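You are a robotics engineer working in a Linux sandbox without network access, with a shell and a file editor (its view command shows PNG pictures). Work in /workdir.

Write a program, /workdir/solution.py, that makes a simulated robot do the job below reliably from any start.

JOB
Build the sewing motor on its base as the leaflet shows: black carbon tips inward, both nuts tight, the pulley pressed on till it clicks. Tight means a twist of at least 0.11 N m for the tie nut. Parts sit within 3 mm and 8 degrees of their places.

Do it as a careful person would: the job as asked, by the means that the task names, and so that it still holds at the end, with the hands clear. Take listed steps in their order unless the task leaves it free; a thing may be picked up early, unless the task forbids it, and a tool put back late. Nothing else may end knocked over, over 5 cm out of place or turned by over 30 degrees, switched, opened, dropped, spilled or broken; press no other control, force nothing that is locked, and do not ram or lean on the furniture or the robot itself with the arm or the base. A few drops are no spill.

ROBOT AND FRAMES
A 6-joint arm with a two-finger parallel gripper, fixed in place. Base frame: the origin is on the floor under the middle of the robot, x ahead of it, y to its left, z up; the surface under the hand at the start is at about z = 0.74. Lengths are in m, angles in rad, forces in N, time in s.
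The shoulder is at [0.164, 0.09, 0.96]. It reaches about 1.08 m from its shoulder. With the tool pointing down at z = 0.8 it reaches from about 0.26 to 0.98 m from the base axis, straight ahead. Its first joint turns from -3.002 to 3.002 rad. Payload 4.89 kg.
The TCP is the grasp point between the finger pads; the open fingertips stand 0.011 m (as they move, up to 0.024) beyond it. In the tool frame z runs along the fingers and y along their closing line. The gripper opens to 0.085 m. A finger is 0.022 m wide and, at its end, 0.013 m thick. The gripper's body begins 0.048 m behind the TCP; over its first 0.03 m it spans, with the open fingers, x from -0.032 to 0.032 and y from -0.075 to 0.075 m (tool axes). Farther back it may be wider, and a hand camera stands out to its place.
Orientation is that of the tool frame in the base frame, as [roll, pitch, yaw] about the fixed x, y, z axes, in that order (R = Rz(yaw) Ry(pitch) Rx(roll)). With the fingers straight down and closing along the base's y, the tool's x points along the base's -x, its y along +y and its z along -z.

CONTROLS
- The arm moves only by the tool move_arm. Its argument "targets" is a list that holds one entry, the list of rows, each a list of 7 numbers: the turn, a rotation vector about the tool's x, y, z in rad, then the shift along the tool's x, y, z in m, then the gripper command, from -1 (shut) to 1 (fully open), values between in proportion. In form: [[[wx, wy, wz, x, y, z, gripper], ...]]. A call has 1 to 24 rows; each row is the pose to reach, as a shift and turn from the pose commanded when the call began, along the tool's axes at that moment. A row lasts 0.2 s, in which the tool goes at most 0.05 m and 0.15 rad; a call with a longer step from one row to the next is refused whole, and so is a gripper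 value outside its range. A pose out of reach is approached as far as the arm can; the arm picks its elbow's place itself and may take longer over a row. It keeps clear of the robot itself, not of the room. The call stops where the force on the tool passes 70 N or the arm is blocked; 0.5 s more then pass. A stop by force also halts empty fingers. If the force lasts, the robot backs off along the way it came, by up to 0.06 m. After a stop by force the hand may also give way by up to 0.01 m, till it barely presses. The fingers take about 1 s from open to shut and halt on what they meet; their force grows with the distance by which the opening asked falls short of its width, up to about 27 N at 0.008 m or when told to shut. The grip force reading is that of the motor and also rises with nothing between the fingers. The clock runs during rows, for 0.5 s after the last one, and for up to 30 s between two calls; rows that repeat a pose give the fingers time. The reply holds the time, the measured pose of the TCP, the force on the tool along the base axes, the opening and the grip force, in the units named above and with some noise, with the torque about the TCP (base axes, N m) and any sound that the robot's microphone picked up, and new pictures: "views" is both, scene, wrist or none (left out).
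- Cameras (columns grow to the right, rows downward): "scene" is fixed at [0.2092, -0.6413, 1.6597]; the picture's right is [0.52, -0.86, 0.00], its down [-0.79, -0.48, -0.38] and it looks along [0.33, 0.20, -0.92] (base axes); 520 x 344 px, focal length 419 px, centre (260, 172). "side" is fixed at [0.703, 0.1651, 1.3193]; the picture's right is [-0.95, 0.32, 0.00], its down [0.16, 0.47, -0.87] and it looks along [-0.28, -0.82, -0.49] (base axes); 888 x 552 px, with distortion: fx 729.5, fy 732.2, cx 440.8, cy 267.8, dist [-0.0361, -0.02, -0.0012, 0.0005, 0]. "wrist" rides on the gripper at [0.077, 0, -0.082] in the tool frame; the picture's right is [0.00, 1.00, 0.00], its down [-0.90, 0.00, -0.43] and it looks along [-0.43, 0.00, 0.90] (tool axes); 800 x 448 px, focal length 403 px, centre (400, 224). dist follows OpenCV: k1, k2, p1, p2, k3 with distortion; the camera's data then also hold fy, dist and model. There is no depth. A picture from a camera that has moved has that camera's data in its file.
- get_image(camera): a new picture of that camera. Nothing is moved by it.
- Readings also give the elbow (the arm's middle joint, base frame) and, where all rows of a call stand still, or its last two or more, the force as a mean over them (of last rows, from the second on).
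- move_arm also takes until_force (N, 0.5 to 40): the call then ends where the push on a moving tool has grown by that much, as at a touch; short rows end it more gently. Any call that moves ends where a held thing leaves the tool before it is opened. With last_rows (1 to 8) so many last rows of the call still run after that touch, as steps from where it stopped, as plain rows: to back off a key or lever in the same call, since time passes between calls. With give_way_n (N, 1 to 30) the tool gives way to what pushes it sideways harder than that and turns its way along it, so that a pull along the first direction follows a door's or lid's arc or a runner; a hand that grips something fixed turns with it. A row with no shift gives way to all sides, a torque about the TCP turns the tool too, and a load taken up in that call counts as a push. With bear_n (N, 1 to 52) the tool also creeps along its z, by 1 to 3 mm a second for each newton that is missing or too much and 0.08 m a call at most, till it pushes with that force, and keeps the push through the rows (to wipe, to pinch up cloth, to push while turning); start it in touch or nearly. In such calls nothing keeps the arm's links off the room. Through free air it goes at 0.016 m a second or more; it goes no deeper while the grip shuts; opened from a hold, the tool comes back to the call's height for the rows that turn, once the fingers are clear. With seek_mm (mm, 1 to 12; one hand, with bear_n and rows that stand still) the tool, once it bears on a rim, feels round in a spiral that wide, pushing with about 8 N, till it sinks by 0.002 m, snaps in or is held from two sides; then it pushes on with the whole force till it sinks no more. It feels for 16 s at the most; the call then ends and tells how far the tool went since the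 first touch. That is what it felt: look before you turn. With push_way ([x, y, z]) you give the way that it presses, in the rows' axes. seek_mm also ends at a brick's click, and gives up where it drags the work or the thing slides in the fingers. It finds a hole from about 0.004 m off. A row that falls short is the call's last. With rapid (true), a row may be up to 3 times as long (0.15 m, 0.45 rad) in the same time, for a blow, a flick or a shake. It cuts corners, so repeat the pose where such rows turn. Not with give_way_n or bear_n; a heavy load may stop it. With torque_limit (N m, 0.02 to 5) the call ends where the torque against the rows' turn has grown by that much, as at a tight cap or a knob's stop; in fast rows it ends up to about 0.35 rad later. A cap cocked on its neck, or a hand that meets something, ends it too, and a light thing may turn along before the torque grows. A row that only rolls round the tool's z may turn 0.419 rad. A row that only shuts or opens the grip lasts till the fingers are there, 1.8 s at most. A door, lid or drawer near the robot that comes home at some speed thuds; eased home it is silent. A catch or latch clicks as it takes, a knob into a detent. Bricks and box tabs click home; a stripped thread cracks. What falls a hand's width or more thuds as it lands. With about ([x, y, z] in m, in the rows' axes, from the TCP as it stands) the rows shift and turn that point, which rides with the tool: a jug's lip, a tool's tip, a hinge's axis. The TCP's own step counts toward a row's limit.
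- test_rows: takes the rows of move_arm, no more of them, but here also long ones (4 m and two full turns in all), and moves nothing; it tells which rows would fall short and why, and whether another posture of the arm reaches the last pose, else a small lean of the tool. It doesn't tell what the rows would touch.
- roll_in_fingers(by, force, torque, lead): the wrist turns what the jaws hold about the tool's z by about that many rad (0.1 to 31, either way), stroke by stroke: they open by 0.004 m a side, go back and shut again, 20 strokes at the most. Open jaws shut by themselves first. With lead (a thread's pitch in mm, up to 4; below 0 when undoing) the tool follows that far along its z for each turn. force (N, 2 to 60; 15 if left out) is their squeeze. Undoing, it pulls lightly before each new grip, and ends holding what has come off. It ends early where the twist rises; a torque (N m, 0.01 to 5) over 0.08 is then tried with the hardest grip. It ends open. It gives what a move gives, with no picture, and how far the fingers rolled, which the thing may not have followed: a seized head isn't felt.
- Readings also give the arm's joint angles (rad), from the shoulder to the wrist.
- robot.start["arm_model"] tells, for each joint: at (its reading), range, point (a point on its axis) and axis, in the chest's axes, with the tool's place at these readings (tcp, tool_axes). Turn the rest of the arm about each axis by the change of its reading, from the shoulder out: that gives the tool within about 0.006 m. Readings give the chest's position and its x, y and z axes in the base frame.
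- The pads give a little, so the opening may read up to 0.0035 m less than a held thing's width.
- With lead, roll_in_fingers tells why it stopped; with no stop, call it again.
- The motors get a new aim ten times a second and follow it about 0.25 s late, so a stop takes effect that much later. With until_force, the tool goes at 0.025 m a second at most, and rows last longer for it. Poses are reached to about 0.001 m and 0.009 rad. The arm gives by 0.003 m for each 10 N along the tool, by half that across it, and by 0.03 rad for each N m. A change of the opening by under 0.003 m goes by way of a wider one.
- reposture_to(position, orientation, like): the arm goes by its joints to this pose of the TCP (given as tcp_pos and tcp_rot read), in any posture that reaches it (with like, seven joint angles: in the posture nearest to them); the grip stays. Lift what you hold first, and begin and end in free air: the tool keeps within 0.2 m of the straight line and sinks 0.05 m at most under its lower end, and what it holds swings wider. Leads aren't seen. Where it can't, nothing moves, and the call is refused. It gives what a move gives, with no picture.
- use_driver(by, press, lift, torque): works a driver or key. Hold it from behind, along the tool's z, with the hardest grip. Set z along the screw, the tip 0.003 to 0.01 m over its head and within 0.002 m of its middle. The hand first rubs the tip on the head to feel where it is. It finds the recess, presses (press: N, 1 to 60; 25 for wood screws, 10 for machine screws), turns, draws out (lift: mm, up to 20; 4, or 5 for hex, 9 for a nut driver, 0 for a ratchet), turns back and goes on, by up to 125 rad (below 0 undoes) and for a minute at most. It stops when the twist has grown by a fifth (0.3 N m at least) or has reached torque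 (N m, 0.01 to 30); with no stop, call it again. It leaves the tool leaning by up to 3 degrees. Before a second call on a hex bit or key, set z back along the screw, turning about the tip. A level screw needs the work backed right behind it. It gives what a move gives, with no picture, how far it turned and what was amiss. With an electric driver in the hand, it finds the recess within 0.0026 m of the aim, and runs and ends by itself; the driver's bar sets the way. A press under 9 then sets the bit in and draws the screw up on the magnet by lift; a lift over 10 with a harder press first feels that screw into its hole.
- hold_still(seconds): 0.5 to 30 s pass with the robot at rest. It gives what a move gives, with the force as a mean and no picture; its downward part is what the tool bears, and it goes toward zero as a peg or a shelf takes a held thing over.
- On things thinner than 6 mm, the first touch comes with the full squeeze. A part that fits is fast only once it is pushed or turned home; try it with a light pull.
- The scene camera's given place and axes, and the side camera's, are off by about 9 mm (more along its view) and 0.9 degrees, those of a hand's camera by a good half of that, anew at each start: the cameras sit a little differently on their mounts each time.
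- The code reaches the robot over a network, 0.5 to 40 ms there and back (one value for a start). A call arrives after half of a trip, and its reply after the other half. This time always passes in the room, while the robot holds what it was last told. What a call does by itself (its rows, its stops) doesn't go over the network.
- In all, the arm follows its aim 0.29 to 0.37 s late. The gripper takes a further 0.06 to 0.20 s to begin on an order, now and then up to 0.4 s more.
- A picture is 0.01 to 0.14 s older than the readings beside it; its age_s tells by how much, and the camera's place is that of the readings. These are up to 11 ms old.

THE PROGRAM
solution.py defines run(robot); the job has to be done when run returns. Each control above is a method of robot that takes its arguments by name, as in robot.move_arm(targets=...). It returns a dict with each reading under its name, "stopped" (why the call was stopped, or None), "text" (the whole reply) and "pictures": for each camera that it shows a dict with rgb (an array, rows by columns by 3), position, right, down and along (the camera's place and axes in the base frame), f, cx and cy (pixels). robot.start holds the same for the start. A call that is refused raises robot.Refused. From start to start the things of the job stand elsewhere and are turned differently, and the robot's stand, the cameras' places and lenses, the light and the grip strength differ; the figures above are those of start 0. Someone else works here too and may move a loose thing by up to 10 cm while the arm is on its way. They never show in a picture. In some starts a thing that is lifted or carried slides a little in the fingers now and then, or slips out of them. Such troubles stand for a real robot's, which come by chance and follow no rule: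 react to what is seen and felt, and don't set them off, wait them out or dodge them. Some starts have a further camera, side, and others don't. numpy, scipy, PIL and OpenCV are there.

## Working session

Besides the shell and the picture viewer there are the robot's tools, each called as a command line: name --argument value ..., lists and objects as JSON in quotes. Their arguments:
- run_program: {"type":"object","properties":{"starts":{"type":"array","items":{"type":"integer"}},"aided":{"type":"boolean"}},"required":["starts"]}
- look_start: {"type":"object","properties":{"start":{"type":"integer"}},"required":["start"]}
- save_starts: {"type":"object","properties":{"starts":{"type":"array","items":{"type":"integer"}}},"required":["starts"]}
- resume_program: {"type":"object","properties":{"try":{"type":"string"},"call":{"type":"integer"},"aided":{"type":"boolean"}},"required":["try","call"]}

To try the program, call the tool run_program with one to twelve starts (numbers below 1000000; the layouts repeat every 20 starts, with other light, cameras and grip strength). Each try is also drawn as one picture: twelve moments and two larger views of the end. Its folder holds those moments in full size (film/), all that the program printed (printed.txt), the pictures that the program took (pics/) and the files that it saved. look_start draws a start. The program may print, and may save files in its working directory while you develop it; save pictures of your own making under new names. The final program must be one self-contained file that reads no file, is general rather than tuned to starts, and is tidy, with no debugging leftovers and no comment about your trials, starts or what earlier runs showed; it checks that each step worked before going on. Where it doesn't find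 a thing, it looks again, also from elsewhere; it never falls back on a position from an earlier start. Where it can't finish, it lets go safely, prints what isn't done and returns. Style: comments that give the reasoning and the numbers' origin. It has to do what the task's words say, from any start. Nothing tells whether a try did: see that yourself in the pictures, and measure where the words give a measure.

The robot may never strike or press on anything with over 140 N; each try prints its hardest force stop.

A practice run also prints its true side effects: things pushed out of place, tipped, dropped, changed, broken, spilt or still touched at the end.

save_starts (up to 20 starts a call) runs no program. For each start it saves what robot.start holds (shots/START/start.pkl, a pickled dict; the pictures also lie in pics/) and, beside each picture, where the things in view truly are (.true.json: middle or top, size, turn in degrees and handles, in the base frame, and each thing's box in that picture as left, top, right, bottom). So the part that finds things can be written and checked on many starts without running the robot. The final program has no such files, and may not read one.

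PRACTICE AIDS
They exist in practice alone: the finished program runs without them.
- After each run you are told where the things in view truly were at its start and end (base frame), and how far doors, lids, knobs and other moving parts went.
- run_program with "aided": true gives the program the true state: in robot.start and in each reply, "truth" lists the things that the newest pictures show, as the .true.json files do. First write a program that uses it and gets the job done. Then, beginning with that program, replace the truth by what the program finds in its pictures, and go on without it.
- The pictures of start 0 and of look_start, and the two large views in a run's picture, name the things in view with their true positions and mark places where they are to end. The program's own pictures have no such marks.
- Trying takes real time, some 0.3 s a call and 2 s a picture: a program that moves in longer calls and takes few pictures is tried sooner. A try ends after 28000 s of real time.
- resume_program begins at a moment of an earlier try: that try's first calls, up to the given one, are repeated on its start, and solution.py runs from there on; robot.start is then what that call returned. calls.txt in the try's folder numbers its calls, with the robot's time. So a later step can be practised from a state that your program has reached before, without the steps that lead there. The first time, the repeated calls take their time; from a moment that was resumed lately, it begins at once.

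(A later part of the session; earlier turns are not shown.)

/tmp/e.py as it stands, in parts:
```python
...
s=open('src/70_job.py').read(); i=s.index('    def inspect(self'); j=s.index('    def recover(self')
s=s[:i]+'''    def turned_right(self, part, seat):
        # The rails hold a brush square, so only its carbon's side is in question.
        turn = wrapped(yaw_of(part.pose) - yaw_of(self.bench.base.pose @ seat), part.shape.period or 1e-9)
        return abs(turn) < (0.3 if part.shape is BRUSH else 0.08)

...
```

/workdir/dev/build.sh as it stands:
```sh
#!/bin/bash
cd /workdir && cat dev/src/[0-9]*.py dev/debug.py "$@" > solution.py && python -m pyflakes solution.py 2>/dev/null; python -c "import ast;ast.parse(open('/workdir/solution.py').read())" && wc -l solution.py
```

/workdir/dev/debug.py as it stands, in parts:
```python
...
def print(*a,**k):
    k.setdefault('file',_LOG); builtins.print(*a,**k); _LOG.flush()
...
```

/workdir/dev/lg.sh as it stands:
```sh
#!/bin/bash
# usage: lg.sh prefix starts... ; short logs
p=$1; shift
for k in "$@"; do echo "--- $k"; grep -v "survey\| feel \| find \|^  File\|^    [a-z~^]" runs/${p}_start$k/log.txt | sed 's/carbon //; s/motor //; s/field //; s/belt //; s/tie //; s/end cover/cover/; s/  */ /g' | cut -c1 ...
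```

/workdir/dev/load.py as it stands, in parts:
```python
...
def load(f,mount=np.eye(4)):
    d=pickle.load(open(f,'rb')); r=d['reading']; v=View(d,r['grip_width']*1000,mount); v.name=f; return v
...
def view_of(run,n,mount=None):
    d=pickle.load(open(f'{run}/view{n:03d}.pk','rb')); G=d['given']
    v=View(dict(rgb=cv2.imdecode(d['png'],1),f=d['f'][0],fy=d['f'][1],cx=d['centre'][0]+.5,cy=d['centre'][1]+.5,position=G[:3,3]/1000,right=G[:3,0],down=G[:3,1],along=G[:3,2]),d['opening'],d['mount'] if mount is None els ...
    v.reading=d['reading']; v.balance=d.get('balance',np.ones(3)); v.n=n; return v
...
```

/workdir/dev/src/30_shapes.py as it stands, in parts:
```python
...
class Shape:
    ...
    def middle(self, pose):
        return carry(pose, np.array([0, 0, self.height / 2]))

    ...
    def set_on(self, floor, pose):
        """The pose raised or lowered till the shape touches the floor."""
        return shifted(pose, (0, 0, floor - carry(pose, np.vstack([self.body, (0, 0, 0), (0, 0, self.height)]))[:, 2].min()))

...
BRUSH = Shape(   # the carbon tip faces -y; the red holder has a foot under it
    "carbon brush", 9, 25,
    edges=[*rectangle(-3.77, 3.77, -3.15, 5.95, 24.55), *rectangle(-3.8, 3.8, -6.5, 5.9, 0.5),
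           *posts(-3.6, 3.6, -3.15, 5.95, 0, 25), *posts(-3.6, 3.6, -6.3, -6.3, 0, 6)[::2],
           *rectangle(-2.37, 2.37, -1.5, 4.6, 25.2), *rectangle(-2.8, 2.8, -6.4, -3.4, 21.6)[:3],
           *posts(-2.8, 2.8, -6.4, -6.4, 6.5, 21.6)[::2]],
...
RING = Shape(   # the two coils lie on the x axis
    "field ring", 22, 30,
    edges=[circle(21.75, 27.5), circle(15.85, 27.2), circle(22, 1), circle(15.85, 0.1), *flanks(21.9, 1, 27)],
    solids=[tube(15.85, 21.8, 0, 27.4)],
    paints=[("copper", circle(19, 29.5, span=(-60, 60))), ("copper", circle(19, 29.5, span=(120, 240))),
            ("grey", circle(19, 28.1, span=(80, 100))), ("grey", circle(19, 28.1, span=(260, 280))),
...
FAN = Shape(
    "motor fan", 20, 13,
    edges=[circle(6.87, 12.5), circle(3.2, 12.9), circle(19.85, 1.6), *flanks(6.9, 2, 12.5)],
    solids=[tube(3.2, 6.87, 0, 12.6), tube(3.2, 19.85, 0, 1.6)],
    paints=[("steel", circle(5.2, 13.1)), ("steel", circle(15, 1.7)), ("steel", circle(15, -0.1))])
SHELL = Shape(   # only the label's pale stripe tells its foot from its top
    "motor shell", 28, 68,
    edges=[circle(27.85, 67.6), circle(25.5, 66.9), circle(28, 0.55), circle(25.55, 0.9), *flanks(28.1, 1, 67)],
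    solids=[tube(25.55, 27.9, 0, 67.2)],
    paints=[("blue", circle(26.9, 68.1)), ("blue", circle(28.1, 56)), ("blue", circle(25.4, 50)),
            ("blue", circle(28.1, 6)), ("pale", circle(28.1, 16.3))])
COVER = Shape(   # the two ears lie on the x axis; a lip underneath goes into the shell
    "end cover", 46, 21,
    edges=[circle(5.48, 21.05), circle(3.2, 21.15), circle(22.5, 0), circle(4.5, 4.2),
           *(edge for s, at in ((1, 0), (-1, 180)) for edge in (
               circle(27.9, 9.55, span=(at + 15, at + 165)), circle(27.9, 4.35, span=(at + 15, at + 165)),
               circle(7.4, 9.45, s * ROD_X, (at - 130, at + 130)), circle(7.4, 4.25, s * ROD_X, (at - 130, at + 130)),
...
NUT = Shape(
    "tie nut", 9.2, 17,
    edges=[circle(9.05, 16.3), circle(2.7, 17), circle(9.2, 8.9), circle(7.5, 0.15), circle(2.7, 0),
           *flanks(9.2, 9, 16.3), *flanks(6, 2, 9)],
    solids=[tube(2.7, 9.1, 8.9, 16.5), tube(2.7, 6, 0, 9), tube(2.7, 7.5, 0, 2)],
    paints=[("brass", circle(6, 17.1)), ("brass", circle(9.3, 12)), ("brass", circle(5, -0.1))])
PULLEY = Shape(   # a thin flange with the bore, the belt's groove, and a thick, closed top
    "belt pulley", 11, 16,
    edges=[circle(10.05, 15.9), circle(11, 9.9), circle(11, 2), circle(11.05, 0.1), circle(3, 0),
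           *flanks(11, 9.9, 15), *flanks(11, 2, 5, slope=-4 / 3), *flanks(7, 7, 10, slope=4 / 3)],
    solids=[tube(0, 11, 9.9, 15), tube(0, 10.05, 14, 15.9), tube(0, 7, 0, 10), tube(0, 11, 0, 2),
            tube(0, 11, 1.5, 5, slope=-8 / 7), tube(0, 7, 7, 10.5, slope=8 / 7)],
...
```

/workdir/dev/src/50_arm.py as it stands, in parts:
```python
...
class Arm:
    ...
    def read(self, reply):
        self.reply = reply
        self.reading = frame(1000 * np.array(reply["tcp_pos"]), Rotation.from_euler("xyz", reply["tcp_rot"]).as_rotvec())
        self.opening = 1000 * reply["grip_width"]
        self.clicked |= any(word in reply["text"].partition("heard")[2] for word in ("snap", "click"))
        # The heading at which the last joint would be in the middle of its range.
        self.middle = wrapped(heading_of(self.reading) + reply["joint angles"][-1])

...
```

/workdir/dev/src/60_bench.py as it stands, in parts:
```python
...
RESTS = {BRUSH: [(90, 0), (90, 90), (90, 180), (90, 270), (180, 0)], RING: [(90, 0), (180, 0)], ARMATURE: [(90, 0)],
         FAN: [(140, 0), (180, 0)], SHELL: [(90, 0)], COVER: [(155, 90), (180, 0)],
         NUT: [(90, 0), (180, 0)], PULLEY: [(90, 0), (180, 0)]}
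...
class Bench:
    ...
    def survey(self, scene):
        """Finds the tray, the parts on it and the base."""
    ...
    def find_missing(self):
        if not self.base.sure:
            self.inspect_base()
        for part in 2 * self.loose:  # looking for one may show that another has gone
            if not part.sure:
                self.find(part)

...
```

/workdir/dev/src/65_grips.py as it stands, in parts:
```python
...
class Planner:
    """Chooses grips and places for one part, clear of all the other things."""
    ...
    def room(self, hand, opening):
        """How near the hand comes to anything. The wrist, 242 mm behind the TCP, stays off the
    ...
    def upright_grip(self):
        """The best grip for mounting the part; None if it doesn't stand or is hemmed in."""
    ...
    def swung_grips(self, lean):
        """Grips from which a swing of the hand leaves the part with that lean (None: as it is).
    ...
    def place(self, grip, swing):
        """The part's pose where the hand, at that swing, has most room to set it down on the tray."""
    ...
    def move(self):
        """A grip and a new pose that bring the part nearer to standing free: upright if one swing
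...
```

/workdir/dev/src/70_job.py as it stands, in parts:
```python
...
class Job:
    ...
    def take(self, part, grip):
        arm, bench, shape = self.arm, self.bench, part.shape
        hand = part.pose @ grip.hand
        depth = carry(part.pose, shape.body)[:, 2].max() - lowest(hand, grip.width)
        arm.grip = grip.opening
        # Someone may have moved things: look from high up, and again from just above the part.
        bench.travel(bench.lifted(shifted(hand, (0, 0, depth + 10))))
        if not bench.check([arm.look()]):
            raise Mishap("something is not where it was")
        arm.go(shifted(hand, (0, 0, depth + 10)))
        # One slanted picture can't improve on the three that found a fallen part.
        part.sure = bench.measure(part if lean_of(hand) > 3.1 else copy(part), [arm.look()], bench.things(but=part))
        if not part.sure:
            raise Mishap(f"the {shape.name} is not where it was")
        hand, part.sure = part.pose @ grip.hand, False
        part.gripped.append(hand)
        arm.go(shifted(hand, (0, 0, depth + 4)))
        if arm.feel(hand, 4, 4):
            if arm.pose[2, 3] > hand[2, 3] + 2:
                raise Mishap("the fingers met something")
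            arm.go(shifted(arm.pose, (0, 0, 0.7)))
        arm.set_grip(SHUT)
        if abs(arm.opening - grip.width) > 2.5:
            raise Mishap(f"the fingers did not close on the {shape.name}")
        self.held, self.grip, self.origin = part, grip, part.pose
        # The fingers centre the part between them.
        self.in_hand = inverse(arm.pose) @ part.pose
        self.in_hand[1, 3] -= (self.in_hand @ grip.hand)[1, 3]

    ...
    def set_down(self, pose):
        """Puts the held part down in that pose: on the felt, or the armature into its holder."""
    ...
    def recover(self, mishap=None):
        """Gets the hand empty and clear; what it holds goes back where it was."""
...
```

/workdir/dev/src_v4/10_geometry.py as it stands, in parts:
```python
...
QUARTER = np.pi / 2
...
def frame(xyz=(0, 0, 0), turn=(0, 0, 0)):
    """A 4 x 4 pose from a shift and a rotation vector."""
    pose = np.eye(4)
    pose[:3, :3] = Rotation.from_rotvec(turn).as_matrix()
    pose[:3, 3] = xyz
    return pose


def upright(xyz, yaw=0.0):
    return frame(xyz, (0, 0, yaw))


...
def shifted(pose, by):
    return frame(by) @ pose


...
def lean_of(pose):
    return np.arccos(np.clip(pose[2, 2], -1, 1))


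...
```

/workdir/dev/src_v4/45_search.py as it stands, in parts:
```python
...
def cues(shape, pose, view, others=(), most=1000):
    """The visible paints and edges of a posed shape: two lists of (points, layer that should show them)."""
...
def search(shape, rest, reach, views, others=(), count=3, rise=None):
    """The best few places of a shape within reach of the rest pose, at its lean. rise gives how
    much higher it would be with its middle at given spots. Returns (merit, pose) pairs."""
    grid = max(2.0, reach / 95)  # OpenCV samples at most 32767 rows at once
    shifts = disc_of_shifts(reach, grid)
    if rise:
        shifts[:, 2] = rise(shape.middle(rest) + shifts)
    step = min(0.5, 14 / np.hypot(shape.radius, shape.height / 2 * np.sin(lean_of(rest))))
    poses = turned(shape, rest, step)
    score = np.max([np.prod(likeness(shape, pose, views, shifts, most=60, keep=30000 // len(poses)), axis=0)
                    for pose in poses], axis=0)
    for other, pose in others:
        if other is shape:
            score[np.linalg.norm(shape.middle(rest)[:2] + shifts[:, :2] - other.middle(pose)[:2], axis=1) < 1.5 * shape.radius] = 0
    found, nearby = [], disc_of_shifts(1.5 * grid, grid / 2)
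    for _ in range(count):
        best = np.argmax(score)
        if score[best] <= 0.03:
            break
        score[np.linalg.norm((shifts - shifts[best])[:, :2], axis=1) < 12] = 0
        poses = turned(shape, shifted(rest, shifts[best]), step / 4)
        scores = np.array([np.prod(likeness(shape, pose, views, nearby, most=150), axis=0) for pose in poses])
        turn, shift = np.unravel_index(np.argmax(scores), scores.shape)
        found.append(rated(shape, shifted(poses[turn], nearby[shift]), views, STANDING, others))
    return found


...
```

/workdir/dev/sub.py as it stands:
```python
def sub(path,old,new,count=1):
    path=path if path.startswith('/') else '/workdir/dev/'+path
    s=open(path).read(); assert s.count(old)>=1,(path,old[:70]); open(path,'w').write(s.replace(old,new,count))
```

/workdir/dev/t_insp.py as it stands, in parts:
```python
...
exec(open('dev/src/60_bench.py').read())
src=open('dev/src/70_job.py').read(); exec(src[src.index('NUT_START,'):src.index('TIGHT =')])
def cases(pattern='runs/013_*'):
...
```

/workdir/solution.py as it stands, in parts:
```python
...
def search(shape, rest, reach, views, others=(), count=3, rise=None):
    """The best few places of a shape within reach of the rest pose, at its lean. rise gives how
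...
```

View /workdir/runs/036_start211/film.png

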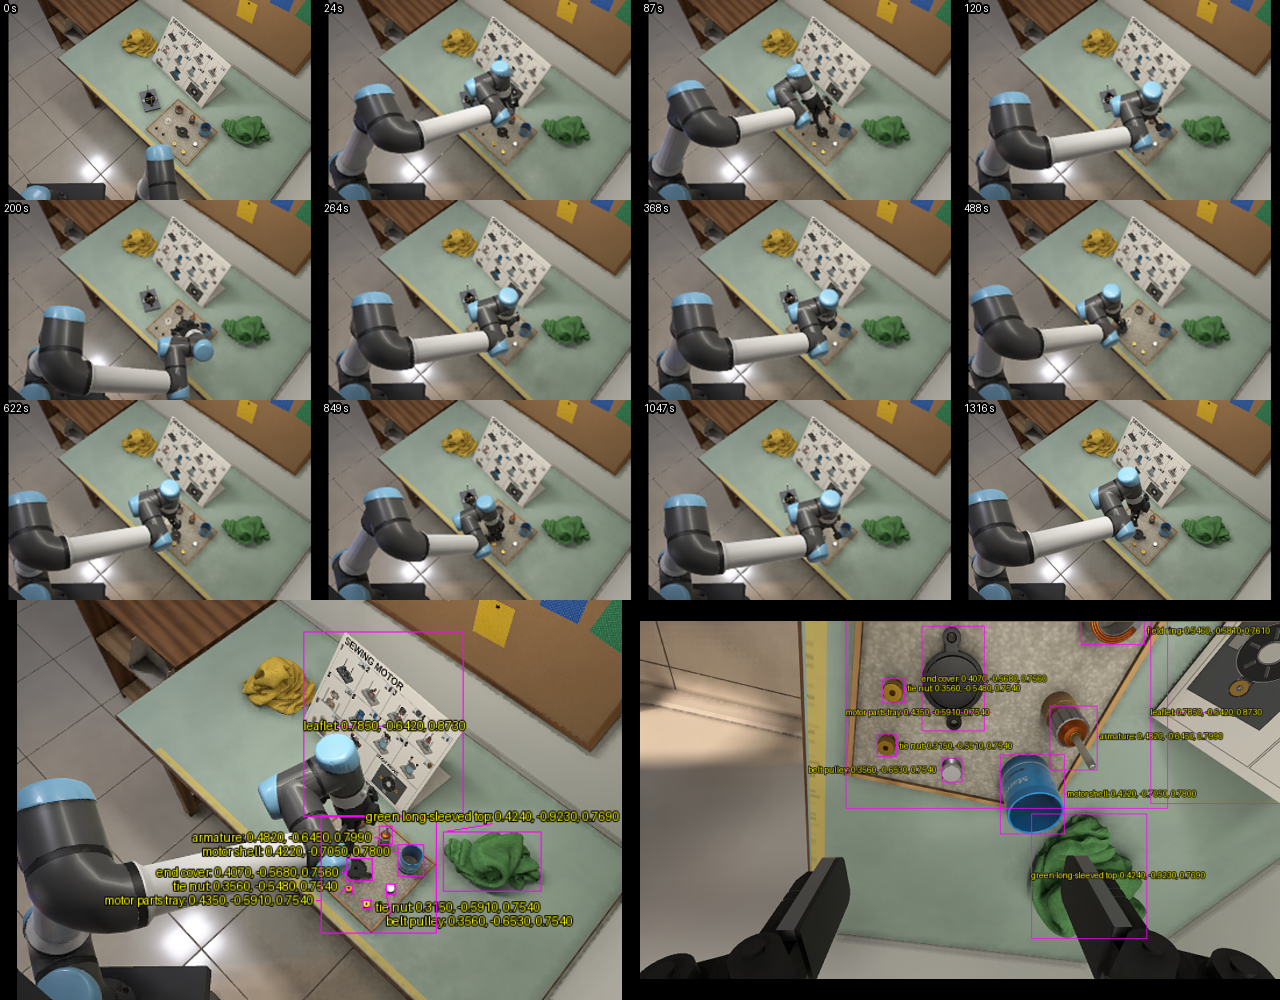

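```bash
cd /workdir; cat > /tmp/p.py <<'E'
exec(open('/workdir/dev/sub.py').read())
sub('src/70_job.py', '''        if abs(arm.opening - grip.width) > 2.5:
''', '''        if shape is COVER and grip.width > 50:  # upside down, it may be caught by its 50 mm lip
            grip.width = np.clip(arm.opening, 50, grip.width)
        if abs(arm.opening - grip.width) > 2.5:
''')
E
python3 /tmp/p.py; cat > dev/t_cues.py <<'E'
__name__='x'
exec(open('dev/t_spot.py').read())
run='runs/029_start212'; V=[view_of(run,k) for k in (16,17,18)]
for shape,rests in RESTS.items():
    out=[]
    for lean,roll in [(0,0),*rests,(180,0)]:
        rest=frame(turn=(0,np.radians(lean),0))@upright((0,0,0),np.radians(roll)); p=shape.set_on(745.5,shifted(rest,np.array([385,-595,750])-shape.middle(rest)))
        out.append(f"{lean}/{roll}:"+','.join(str(len(cues(shape,p,v)[0])) for v in V))
    print(shape.name,*out)
E
python3 dev/t_cues.py; grep -h " move " runs/0{16,19,20,21,26,27}_*/log.txt | awk '{for(i=1;i<=NF;i++) if($i=="lean"){print $(i-1), int(($(i+1)+15)/30)*30; break}}' | sort | uniq -c | paste -s
```

```text
carbon brush 0/0:4,4,4 90/0:4,3,2 90/90:3,3,2 90/180:4,3,2 90/270:4,3,3 180/0:2,2,2 180/0:2,2,2
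field ring 0/0:5,5,5 90/0:5,3,3 180/0:2,2,2 180/0:2,2,2
armature 0/0:2,2,2 90/0:2,2,2 180/0:1,1,1
motor fan 0/0:2,2,2 140/0:1,1,1 180/0:1,1,1 180/0:1,1,1
motor shell 0/0:5,5,5 90/0:5,4,4 180/0:4,4,4
end cover 0/0:4,4,4 155/90:3,3,3 180/0:3,3,3 180/0:3,3,3
tie nut 0/0:2,2,2 90/0:2,3,2 180/0:2,2,2 180/0:2,2,2
belt pulley 0/0:2,2,2 90/0:2,2,2 180/0:2,2,2 180/0:2,2,2
     12 armature 0	      1 armature 30	      1 brush 60	      3 brush 90	      1 fan 0	      1 fan 150	      3 nut 180	      4 nut 90	      1 pulley 120	      2 pulley 90	      1 shell 90
```

```bash
cd /workdir; cat > dev/x12.py <<'E'

# practice: turn parts over and right them again
def _true(part):
    T=[]
    for n in range(COUNT[0],COUNT[0]-3,-1):
        t=pickle.load(open(f'view{n:03d}.pk','rb'))['truth'] or []
        if isinstance(t,dict): t=t.get('things') or sum([v['things'] if isinstance(v,dict) else v for v in t.values()],[])
        T+=[x for x in t if x['name']==part.shape.name]
    t=min(T,key=lambda t:np.linalg.norm(1000*np.array(t['centre'])-part.middle)) if T else None
    print('   TRUE',part.shape.name,*(('err',(part.middle-1000*np.array(t['centre'])).round(1),'tilt',t.get('tilt'),'est',round(np.degrees(lean_of(part.pose)))) if t else ()))
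def _build(self):
    bench=self.bench; arm=self.arm; j=arm.reply['joint angles'][0]; bench.survey(arm.robot.start["pictures"]["scene"])
    for shape in ((RING,BRUSH) if j>-1 else (PULLEY,FAN) if j>-1.5 else (SHELL,NUT)):
      part=next(p for p in bench.loose if p.shape is shape)
      try:
        for k in range(4):
            if lean_of(part.pose)>(2.3 if shape is FAN else 2.9): break
            pose=None
            for goal in (np.pi,1.68 if shape is FAN else QUARTER,None):
                pl=Planner(bench,part); tried=set()
                for _,grip,swing in sorted((x for x in pl.swung_grips(goal) if x[2] or goal is None),key=lambda x:-x[0]):
                    if round(2*swing) not in tried and pl.room(part.pose@grip.hand,grip.opening)>1:
                        tried.add(round(2*swing)); pose=pl.place(grip,swing)
                        if pose is not None: break
                if pose is not None: break
            try: self.take(part,grip); self.set_down(pose)
            except Mishap as m: self.recover(m)
            bench.find_missing(); print('FLIPPED',round(np.degrees(lean_of(pose)))); _true(part)
        for n in range(5):
            try:
                pl=Planner(bench,part)
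                if pl.upright_grip() is not None: print('STANDS after',n); break
                grip,pose=pl.move(); self.take(part,grip); self.set_down(pose)
            except Mishap as m: self.recover(m)
            bench.find_missing(); _true(part)
      except Stuck as e: print('STUCK',e); part.sure=True
Job.build=_build
E
dev/build.sh dev/x12.py
```

```text
1795 solution.py
```

run_program --starts '[213,214,215]' --aided true

```text
start 213: the program ran to its end; ended at 1508 s after 378 calls; force stops 0; side effects: none; picture: runs/037_start213/film.png
truly, at the start (base frame, m): motor base middle [0.624, -0.428, 0.798], turned -129.0 degrees; carbon brush middle [0.445, -0.46, 0.758], turned -135.0 degrees; carbon brush middle [0.412, -0.494, 0.758], turned -135.0 degrees; field ring middle [0.546, -0.581, 0.761], turned 45.0 degrees; armature middle [0.482, -0.645, 0.799], turned 45.0 degrees; motor fan middle [0.486, -0.522, 0.752], turned 45.0 degrees; motor shell middle [0.422, -0.705, 0.78], turned -135.0 degrees; end cover middle [0.422, -0.592, 0.756], turned 45.0 degrees; tie nut middle [0.357, -0.548, 0.754], turned 45.0 degrees; tie nut middle [0.315, -0.59, 0.754], turned 45.0 degrees; belt pulley middle [0.356, -0.653, 0.754], turned 45.0 degrees; motor parts tray middle [0.435, -0.59, 0.754], turned -135.0 degrees; leaflet middle [0.705, -0.699, 0.873], turned -129.0 degrees
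truly, at the end (base frame, m): motor base middle [0.624, -0.428, 0.798], turned -129.0 degrees; carbon brush middle [0.447, -0.468, 0.758], turned -45.0 degrees; carbon brush middle [0.412, -0.494, 0.758], turned -135.0 degrees; field ring middle [0.537, -0.581, 0.761], turned 34.0 degrees; armature middle [0.482, -0.645, 0.799], turned 45.0 degrees; motor fan middle [0.486, -0.522, 0.752], turned 45.0 degrees; motor shell middle [0.422, -0.705, 0.78], turned -135.0 degrees; end cover middle [0.422, -0.592, 0.756], turned 45.0 degrees; tie nut middle [0.357, -0.548, 0.754], turned 45.0 degrees; tie nut middle [0.315, -0.59, 0.754], turned 45.0 degrees; belt pulley middle [0.356, -0.653, 0.754], turned 45.0 degrees; motor parts tray middle [0.435, -0.59, 0.754], turned -135.0 degrees; leaflet middle [0.705, -0.699, 0.873], turned -129.0 degrees
built 0

start 214: the program ran to its end; ended at 948 s after 283 calls; force stops 0; side effects: none; picture: runs/037_start214/film.png
truly, at the start (base frame, m): motor base middle [0.586, -0.397, 0.798], turned -146.0 degrees; carbon brush middle [0.445, -0.46, 0.758], turned -135.0 degrees; carbon brush middle [0.411, -0.494, 0.758], turned -135.0 degrees; field ring middle [0.546, -0.581, 0.761], turned 45.0 degrees; armature middle [0.482, -0.645, 0.799], turned 45.0 degrees; motor fan middle [0.486, -0.522, 0.752], turned 45.0 degrees; motor shell middle [0.422, -0.705, 0.78], turned -135.0 degrees; end cover middle [0.422, -0.592, 0.756], turned 45.0 degrees; tie nut middle [0.357, -0.548, 0.754], turned 45.0 degrees; tie nut middle [0.315, -0.591, 0.754], turned 45.0 degrees; belt pulley middle [0.356, -0.653, 0.754], turned 45.0 degrees; motor parts tray middle [0.435, -0.591, 0.754], turned -135.0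 degrees; leaflet middle [0.78, -0.619, 0.873], turned -141.0 degrees
truly, at the end (base frame, m): motor base middle [0.586, -0.397, 0.798], turned -146.0 degrees; carbon brush middle [0.445, -0.46, 0.758], turned -135.0 degrees; carbon brush middle [0.411, -0.494, 0.758], turned -135.0 degrees; field ring middle [0.546, -0.581, 0.761], turned 45.0 degrees; armature middle [0.482, -0.645, 0.799], turned 45.0 degrees; motor fan middle [0.483, -0.524, 0.752], turned 46.0 degrees; motor shell middle [0.422, -0.705, 0.78], turned -135.0 degrees; end cover middle [0.422, -0.592, 0.756], turned 45.0 degrees; tie nut middle [0.357, -0.548, 0.754], turned 45.0 degrees; tie nut middle [0.315, -0.591, 0.754], turned 45.0 degrees; belt pulley middle [0.344, -0.636, 0.754], turned 36.0 degrees; motor parts tray middle [0.435, -0.591, 0.754], turned -135.0 degrees; leaflet middle [0.78, -0.619, 0.873], turned -141.0 degrees
built 0

start 215: the program ran to its end; ended at 1934 s after 456 calls; force stops 0; side effects: none; picture: runs/037_start215/film.png
truly, at the start (base frame, m): motor base middle [0.602, -0.421, 0.798], turned -149.0 degrees; carbon brush middle [0.445, -0.46, 0.758], turned -135.0 degrees; carbon brush middle [0.412, -0.494, 0.758], turned -135.0 degrees; field ring middle [0.546, -0.581, 0.761], turned 45.0 degrees; armature middle [0.482, -0.645, 0.799], turned 45.0 degrees; motor fan middle [0.486, -0.522, 0.752], turned 45.0 degrees; motor shell middle [0.422, -0.705, 0.78], turned -135.0 degrees; end cover middle [0.422, -0.592, 0.756], turned 45.0 degrees; tie nut middle [0.357, -0.548, 0.754], turned 45.0 degrees; tie nut middle [0.315, -0.59, 0.754], turned 45.0 degrees; belt pulley middle [0.356, -0.653, 0.754], turned 45.0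 degrees
truly, at the end (base frame, m): motor base middle [0.602, -0.421, 0.798], turned -149.0 degrees; carbon brush middle [0.445, -0.46, 0.758], turned -135.0 degrees; carbon brush middle [0.412, -0.494, 0.758], turned -135.0 degrees; field ring middle [0.546, -0.581, 0.761], turned 45.0 degrees; armature middle [0.482, -0.645, 0.799], turned 45.0 degrees; motor fan middle [0.486, -0.522, 0.752], turned 45.0 degrees; motor shell middle [0.423, -0.692, 0.78], turned -66.0 degrees; end cover middle [0.422, -0.592, 0.756], turned 45.0 degrees; tie nut middle [0.367, -0.546, 0.754], turned 180.0 degrees; tie nut middle [0.315, -0.59, 0.754], turned 45.0 degrees; belt pulley middle [0.356, -0.653, 0.754], turned 45.0 degrees; motor parts tray middle [0.435, -0.59, 0.754], turned -135.0 degrees; leaflet middle [0.674, -0.697, 0.873], turned -135.0 degrees; green long-sleeved top middle [0.424, -0.923, 0.769]
built 0
```

```bash
cd /workdir; dev/build.sh; W=100 dev/lg.sh 037 213 214 215 | grep -v "r150\|measure\|Not done\|pose\|afresh\|take ==" | sed 's/ mid \[.*\]//; s/ to \[.*//; s/ hand \[.*\]//'
```

```text
1758 solution.py
--- 213
148 spot ring r16 views 16-18 merit 0.39 lean 88
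FLIPPED 90
 TRUE ring err [-0.6 -0.5 -0.4] tilt 90 est 88
242 spot ring r16 views 24-26 merit 0.36 lean 91
306 spot ring r16 views 30-32 merit 0.28 lean 92
FLIPPED 90
 TRUE ring err [-0.7 -1.2 -1.1] tilt 90 est 91
607 spot ring r16 views 56-58 merit 0.40 lean 91
FLIPPED 90
 TRUE ring err [ 0.4 -1. -1.1] tilt 90 est 91
704 spot ring r16 views 64-66 merit 0.37 lean 91
FLIPPED 90
 TRUE ring err [ 0.4 -1.3 -0.7] tilt 90 est 91
936 move ring lean 91 -> 0 swing 36 w 44.0
1025 spot ring r16 views 93-95 merit 0.57 lean 0
 TRUE ring err [-0.2 -0.3 -0.2] tilt 0 est 0
STANDS after 1
1109 spot brush r16 views 104-106 merit 0.64 lean 90
FLIPPED 90
 TRUE brush err [-0.2 0.1 -0.3] tilt 90 est 90
1205 spot brush r16 views 112-114 merit 0.53 lean 91
FLIPPED 90
 TRUE brush err [ 0.1 -0.1 -0.2] tilt 90 est 91
1295 spot brush r16 views 120-122 merit 0.70 lean 180
FLIPPED 180
 TRUE brush err [ 0.2 -0.2 0.5] tilt 180 est 180
1295 move brush lean 180 -> 90 swing 35 w 7.6
1403 spot brush r16 views 128-130 merit 0.66 lean 90
 TRUE brush err [-0.7 -0.2 0.3] tilt 90 est 90
1403 move brush lean 90 -> 0 swing 48 w 7.5
1496 spot brush r16 views 136-138 merit 0.69 lean 0
 TRUE brush err [-0.7 -0.2 0.3] tilt 0 est 0
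STANDS after 2
END 1508.0 0 cpu 892
--- 214
145 spot pulley r16 views 16-18 merit 0.40 lean 88
FLIPPED 90
 TRUE pulley err [ 0. -0.2 -1.2] tilt 88 est 88
212 spot pulley r16 views 24-26 merit 0.59 lean 180
FLIPPED 180
 TRUE pulley err [ 0.3 0.1 -0.6] tilt 180 est 180
212 move pulley lean 180 -> 90 swing 42 w 22.1
304 spot pulley r16 views 32-34 merit 0.35 lean 90
392 spot pulley r16 views 41-43 merit 0.26 lean 90
480 spot pulley r16 views 50-52 merit 0.28 lean 90
537 spot pulley r16 views 56-58 merit 0.26 lean 90
590 spot pulley r16 views 62-64 merit 0.25 lean 90
658 spot pulley r16 views 68-70 merit 0.21 lean 90
 TRUE pulley err [-0.3 -0.4 -0.6] tilt 90 est 90
658 move pulley lean 90 -> 0 swing 48 w 22.1
745 spot pulley r16 views 76-78 merit 0.52 lean 0
 TRUE pulley err [ 0. -0.8 -0.6] tilt 0 est 0
STANDS after 2
766 !! take Mishap: the fingers did not close on the fan | view 80 w 13
795 spot fan r16 views 84-86 merit 0.69 lean 0
FLIPPED 0
 TRUE fan err [ 0.8 -0.4 -0.1] tilt 0 est 0
812 !! take Mishap: the fingers did not close on the fan | view 88 w 13
841 spot fan r16 views 92-94 merit 0.72 lean 0
FLIPPED 0
 TRUE fan err [ 0.1 -0.2 -0.1] tilt 0 est 0
862 !! take Mishap: the fingers did not close on the fan | view 96 w 1
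892 spot fan r16 views 100-102 merit 0.71 lean 0
FLIPPED 0
 TRUE fan err [ 0.8 -0.5 -0.1] tilt 0 est 0
911 !! take Mishap: the fingers did not close on the fan | view 104 w 13
942 spot fan r16 views 108-110 merit 0.67 lean 0
FLIPPED 0
 TRUE fan err [ 0.6 -0. -0.1] tilt 0 est 0
STANDS after 0
END 947.7 0 cpu 486
--- 215
149 spot shell r16 views 16-18 merit 0.35 lean 90
FLIPPED 90
 TRUE shell err [ 0.2 -0.5 -0.6] tilt 90 est 90
468 spot shell r16 views 45-47 merit 0.36 lean 90
FLIPPED 90
 TRUE shell err [-0.1 -0.6 -0.6] tilt 90 est 90
803 spot shell r16 views 74-76 merit 0.37 lean 90
FLIPPED 90
 TRUE shell err [-0.1 0.4 -0.6] tilt 90 est 90
1118 spot shell r16 views 103-105 merit 0.36 lean 90
FLIPPED 90
 TRUE shell err [-0. 0.2 -0.6] tilt 90 est 90
1341 move shell lean 90 -> 0 swing 48 w 55.7
1379 !! take Mishap: something is not where it was | view 127 w 66.5
1420 spot pulley r16 views 131-133 merit 0.48 lean 0
 TRUE shell err [-0. 0.2 -0.6] tilt 90 est 90
1420 move shell lean 90 -> 0 swing 48 w 55.7
1518 spot shell r16 views 139-141 merit 0.45 lean 0
 TRUE shell err [ 0.1 -0.5 -0.7] tilt 0 est 0
STANDS after 2
1590 spot nut r16 views 147-149 merit 0.47 lean 90
FLIPPED 90
 TRUE nut err [ 0.7 0. -0.5] tilt 90 est 90
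1662 spot nut r16 views 155-157 merit 0.62 lean 180
FLIPPED 180
 TRUE nut err [ 0.3 -0.7 -0.2] tilt 180 est 180
1662 move nut lean 180 -> 90 swing 48 w 18.4
1761 spot nut r16 views 163-165 merit 0.46 lean 90
 TRUE nut err [ 0.4 0.3 -0.5] tilt 90 est 90
1761 move nut lean 90 -> 0 swing 48 w 18.4
1787 !! take Mishap: the nut is not where it was | view 167 w 28.0
1833 spot nut r16 views 171-173 merit 0.48 lean 88
 TRUE nut err [ 0.6 0. -1. ] tilt 90 est 88
1833 move nut lean 88 -> 0 swing 33 w 18.4
1928 spot nut r16 views 179-181 merit 0.55 lean 0
 TRUE nut err [-0. 0.1 -0.2] tilt 0 est 0
STANDS after 3
END 1934.4 0 cpu 1228
```

```bash
cd /workdir; cp -r dev/src dev/src_v5; cat dev/src/[0-9]*.py > solution.py; python3 - <<'E'
import ast,re,collections,tokenize,io,builtins
src=open('solution.py').read(); tree=ast.parse(src)
loads=collections.Counter(n.id for n in ast.walk(tree) if isinstance(n,ast.Name) and isinstance(n.ctx,ast.Load))
attrs=collections.Counter(n.attr for n in ast.walk(tree) if isinstance(n,ast.Attribute) and isinstance(n.ctx,ast.Load))
defs=set()
for n in ast.walk(tree):
    if isinstance(n,(ast.FunctionDef,ast.ClassDef)):
        defs.add(n.name)
        if not loads[n.name] and not attrs[n.name] and not n.name.startswith('__'): print('unused def',n.name)
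    if isinstance(n,ast.Attribute) and isinstance(n.ctx,ast.Store) and not attrs[n.attr]: print('unused attr',n.attr)
    if isinstance(n,(ast.Import,ast.ImportFrom)):
        for a in n.names:
            defs.add(a.asname or a.name)
            if not loads[a.asname or a.name]: print('unused import',a.name)
    if isinstance(n,ast.Name) and isinstance(n.ctx,ast.Store):
        defs.add(n.id)
        if not loads[n.id] and n.id!='_': print('unused name',n.id)
    if isinstance(n,ast.arg): defs.add(n.arg)
    if isinstance(n,ast.ExceptHandler): defs.add(n.name)
    if isinstance(n,ast.FunctionDef):
        used={m.id for m in ast.walk(n) if isinstance(m,ast.Name) and isinstance(m.ctx,ast.Load)}
        for a in n.args.args:
            if a.arg not in used and a.arg!='self': print('unused arg',n.name,a.arg)
        for m in ast.walk(n):
            if isinstance(m,ast.Name) and isinstance(m.ctx,ast.Store) and m.id not in used and m.id!='_': print('unused local',n.name,m.id)
print('undefined',[k for k in loads if k not in defs and not hasattr(builtins,k)])
L=src.splitlines(); print(len(L),'lines; longest',max(map(len,L)),'over 130:',[i+1 for i,l in enumerate(L) if len(l)>130])
for i,l in enumerate(L):
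    if re.search(r'\bopen\(|pickle|truth|debug|trial|\bstarts\b|earlier|TODO|print\(|\bruns?\b',l): print(i+1,l.strip()[:130])
E
python3 -c "
import importlib.util as u; s=u.spec_from_file_location('s','/workdir/solution.py'); m=u.module_from_spec(s); s.loader.exec_module(m); print('imports ok')"
```

```text
unused def run
undefined []
1682 lines; longest 131 over 130: [672]
142 """Whether the line of sight to each point runs through a finger or its links."""
316 """Whether the line of sight to each point runs through this shape."""
769 elbow under the wrist, the shoulder runs out of range above the bench."""
1531 print(f"Starting the step afresh: {mishap}.")
1675 def run(robot):
1681 print(f"Giving up: {trouble}.")
1682 print(f"Not done: {', '.join(job.to_do)}." if job.to_do else "The motor is built.")
imports ok
```

```bash
cd /workdir; cat > /tmp/p.py <<'E'
exec(open('/workdir/dev/sub.py').read())
sub('src/45_search.py', '''            score[np.linalg.norm(shape.middle(rest)[:2] + shifts[:, :2] - other.middle(pose)[:2], axis=1) < 1.5 * shape.radius] = 0
''', '''            # Its twin is already accounted for.
            apart = shape.middle(rest) + shifts - other.middle(pose)
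            score[np.linalg.norm(apart[:, :2], axis=1) < 1.5 * shape.radius] = 0
''')
E
python3 /tmp/p.py; cat dev/src/[0-9]*.py > solution.py; python3 -c "import ast;ast.parse(open('solution.py').read())"; md5sum solution.py; rm -rf runs/016_start1? runs/019_* runs/020_* runs/021_* runs/025_*
```

```text
7fc170dd3bd6d0b762e05da04a908538  solution.py
```

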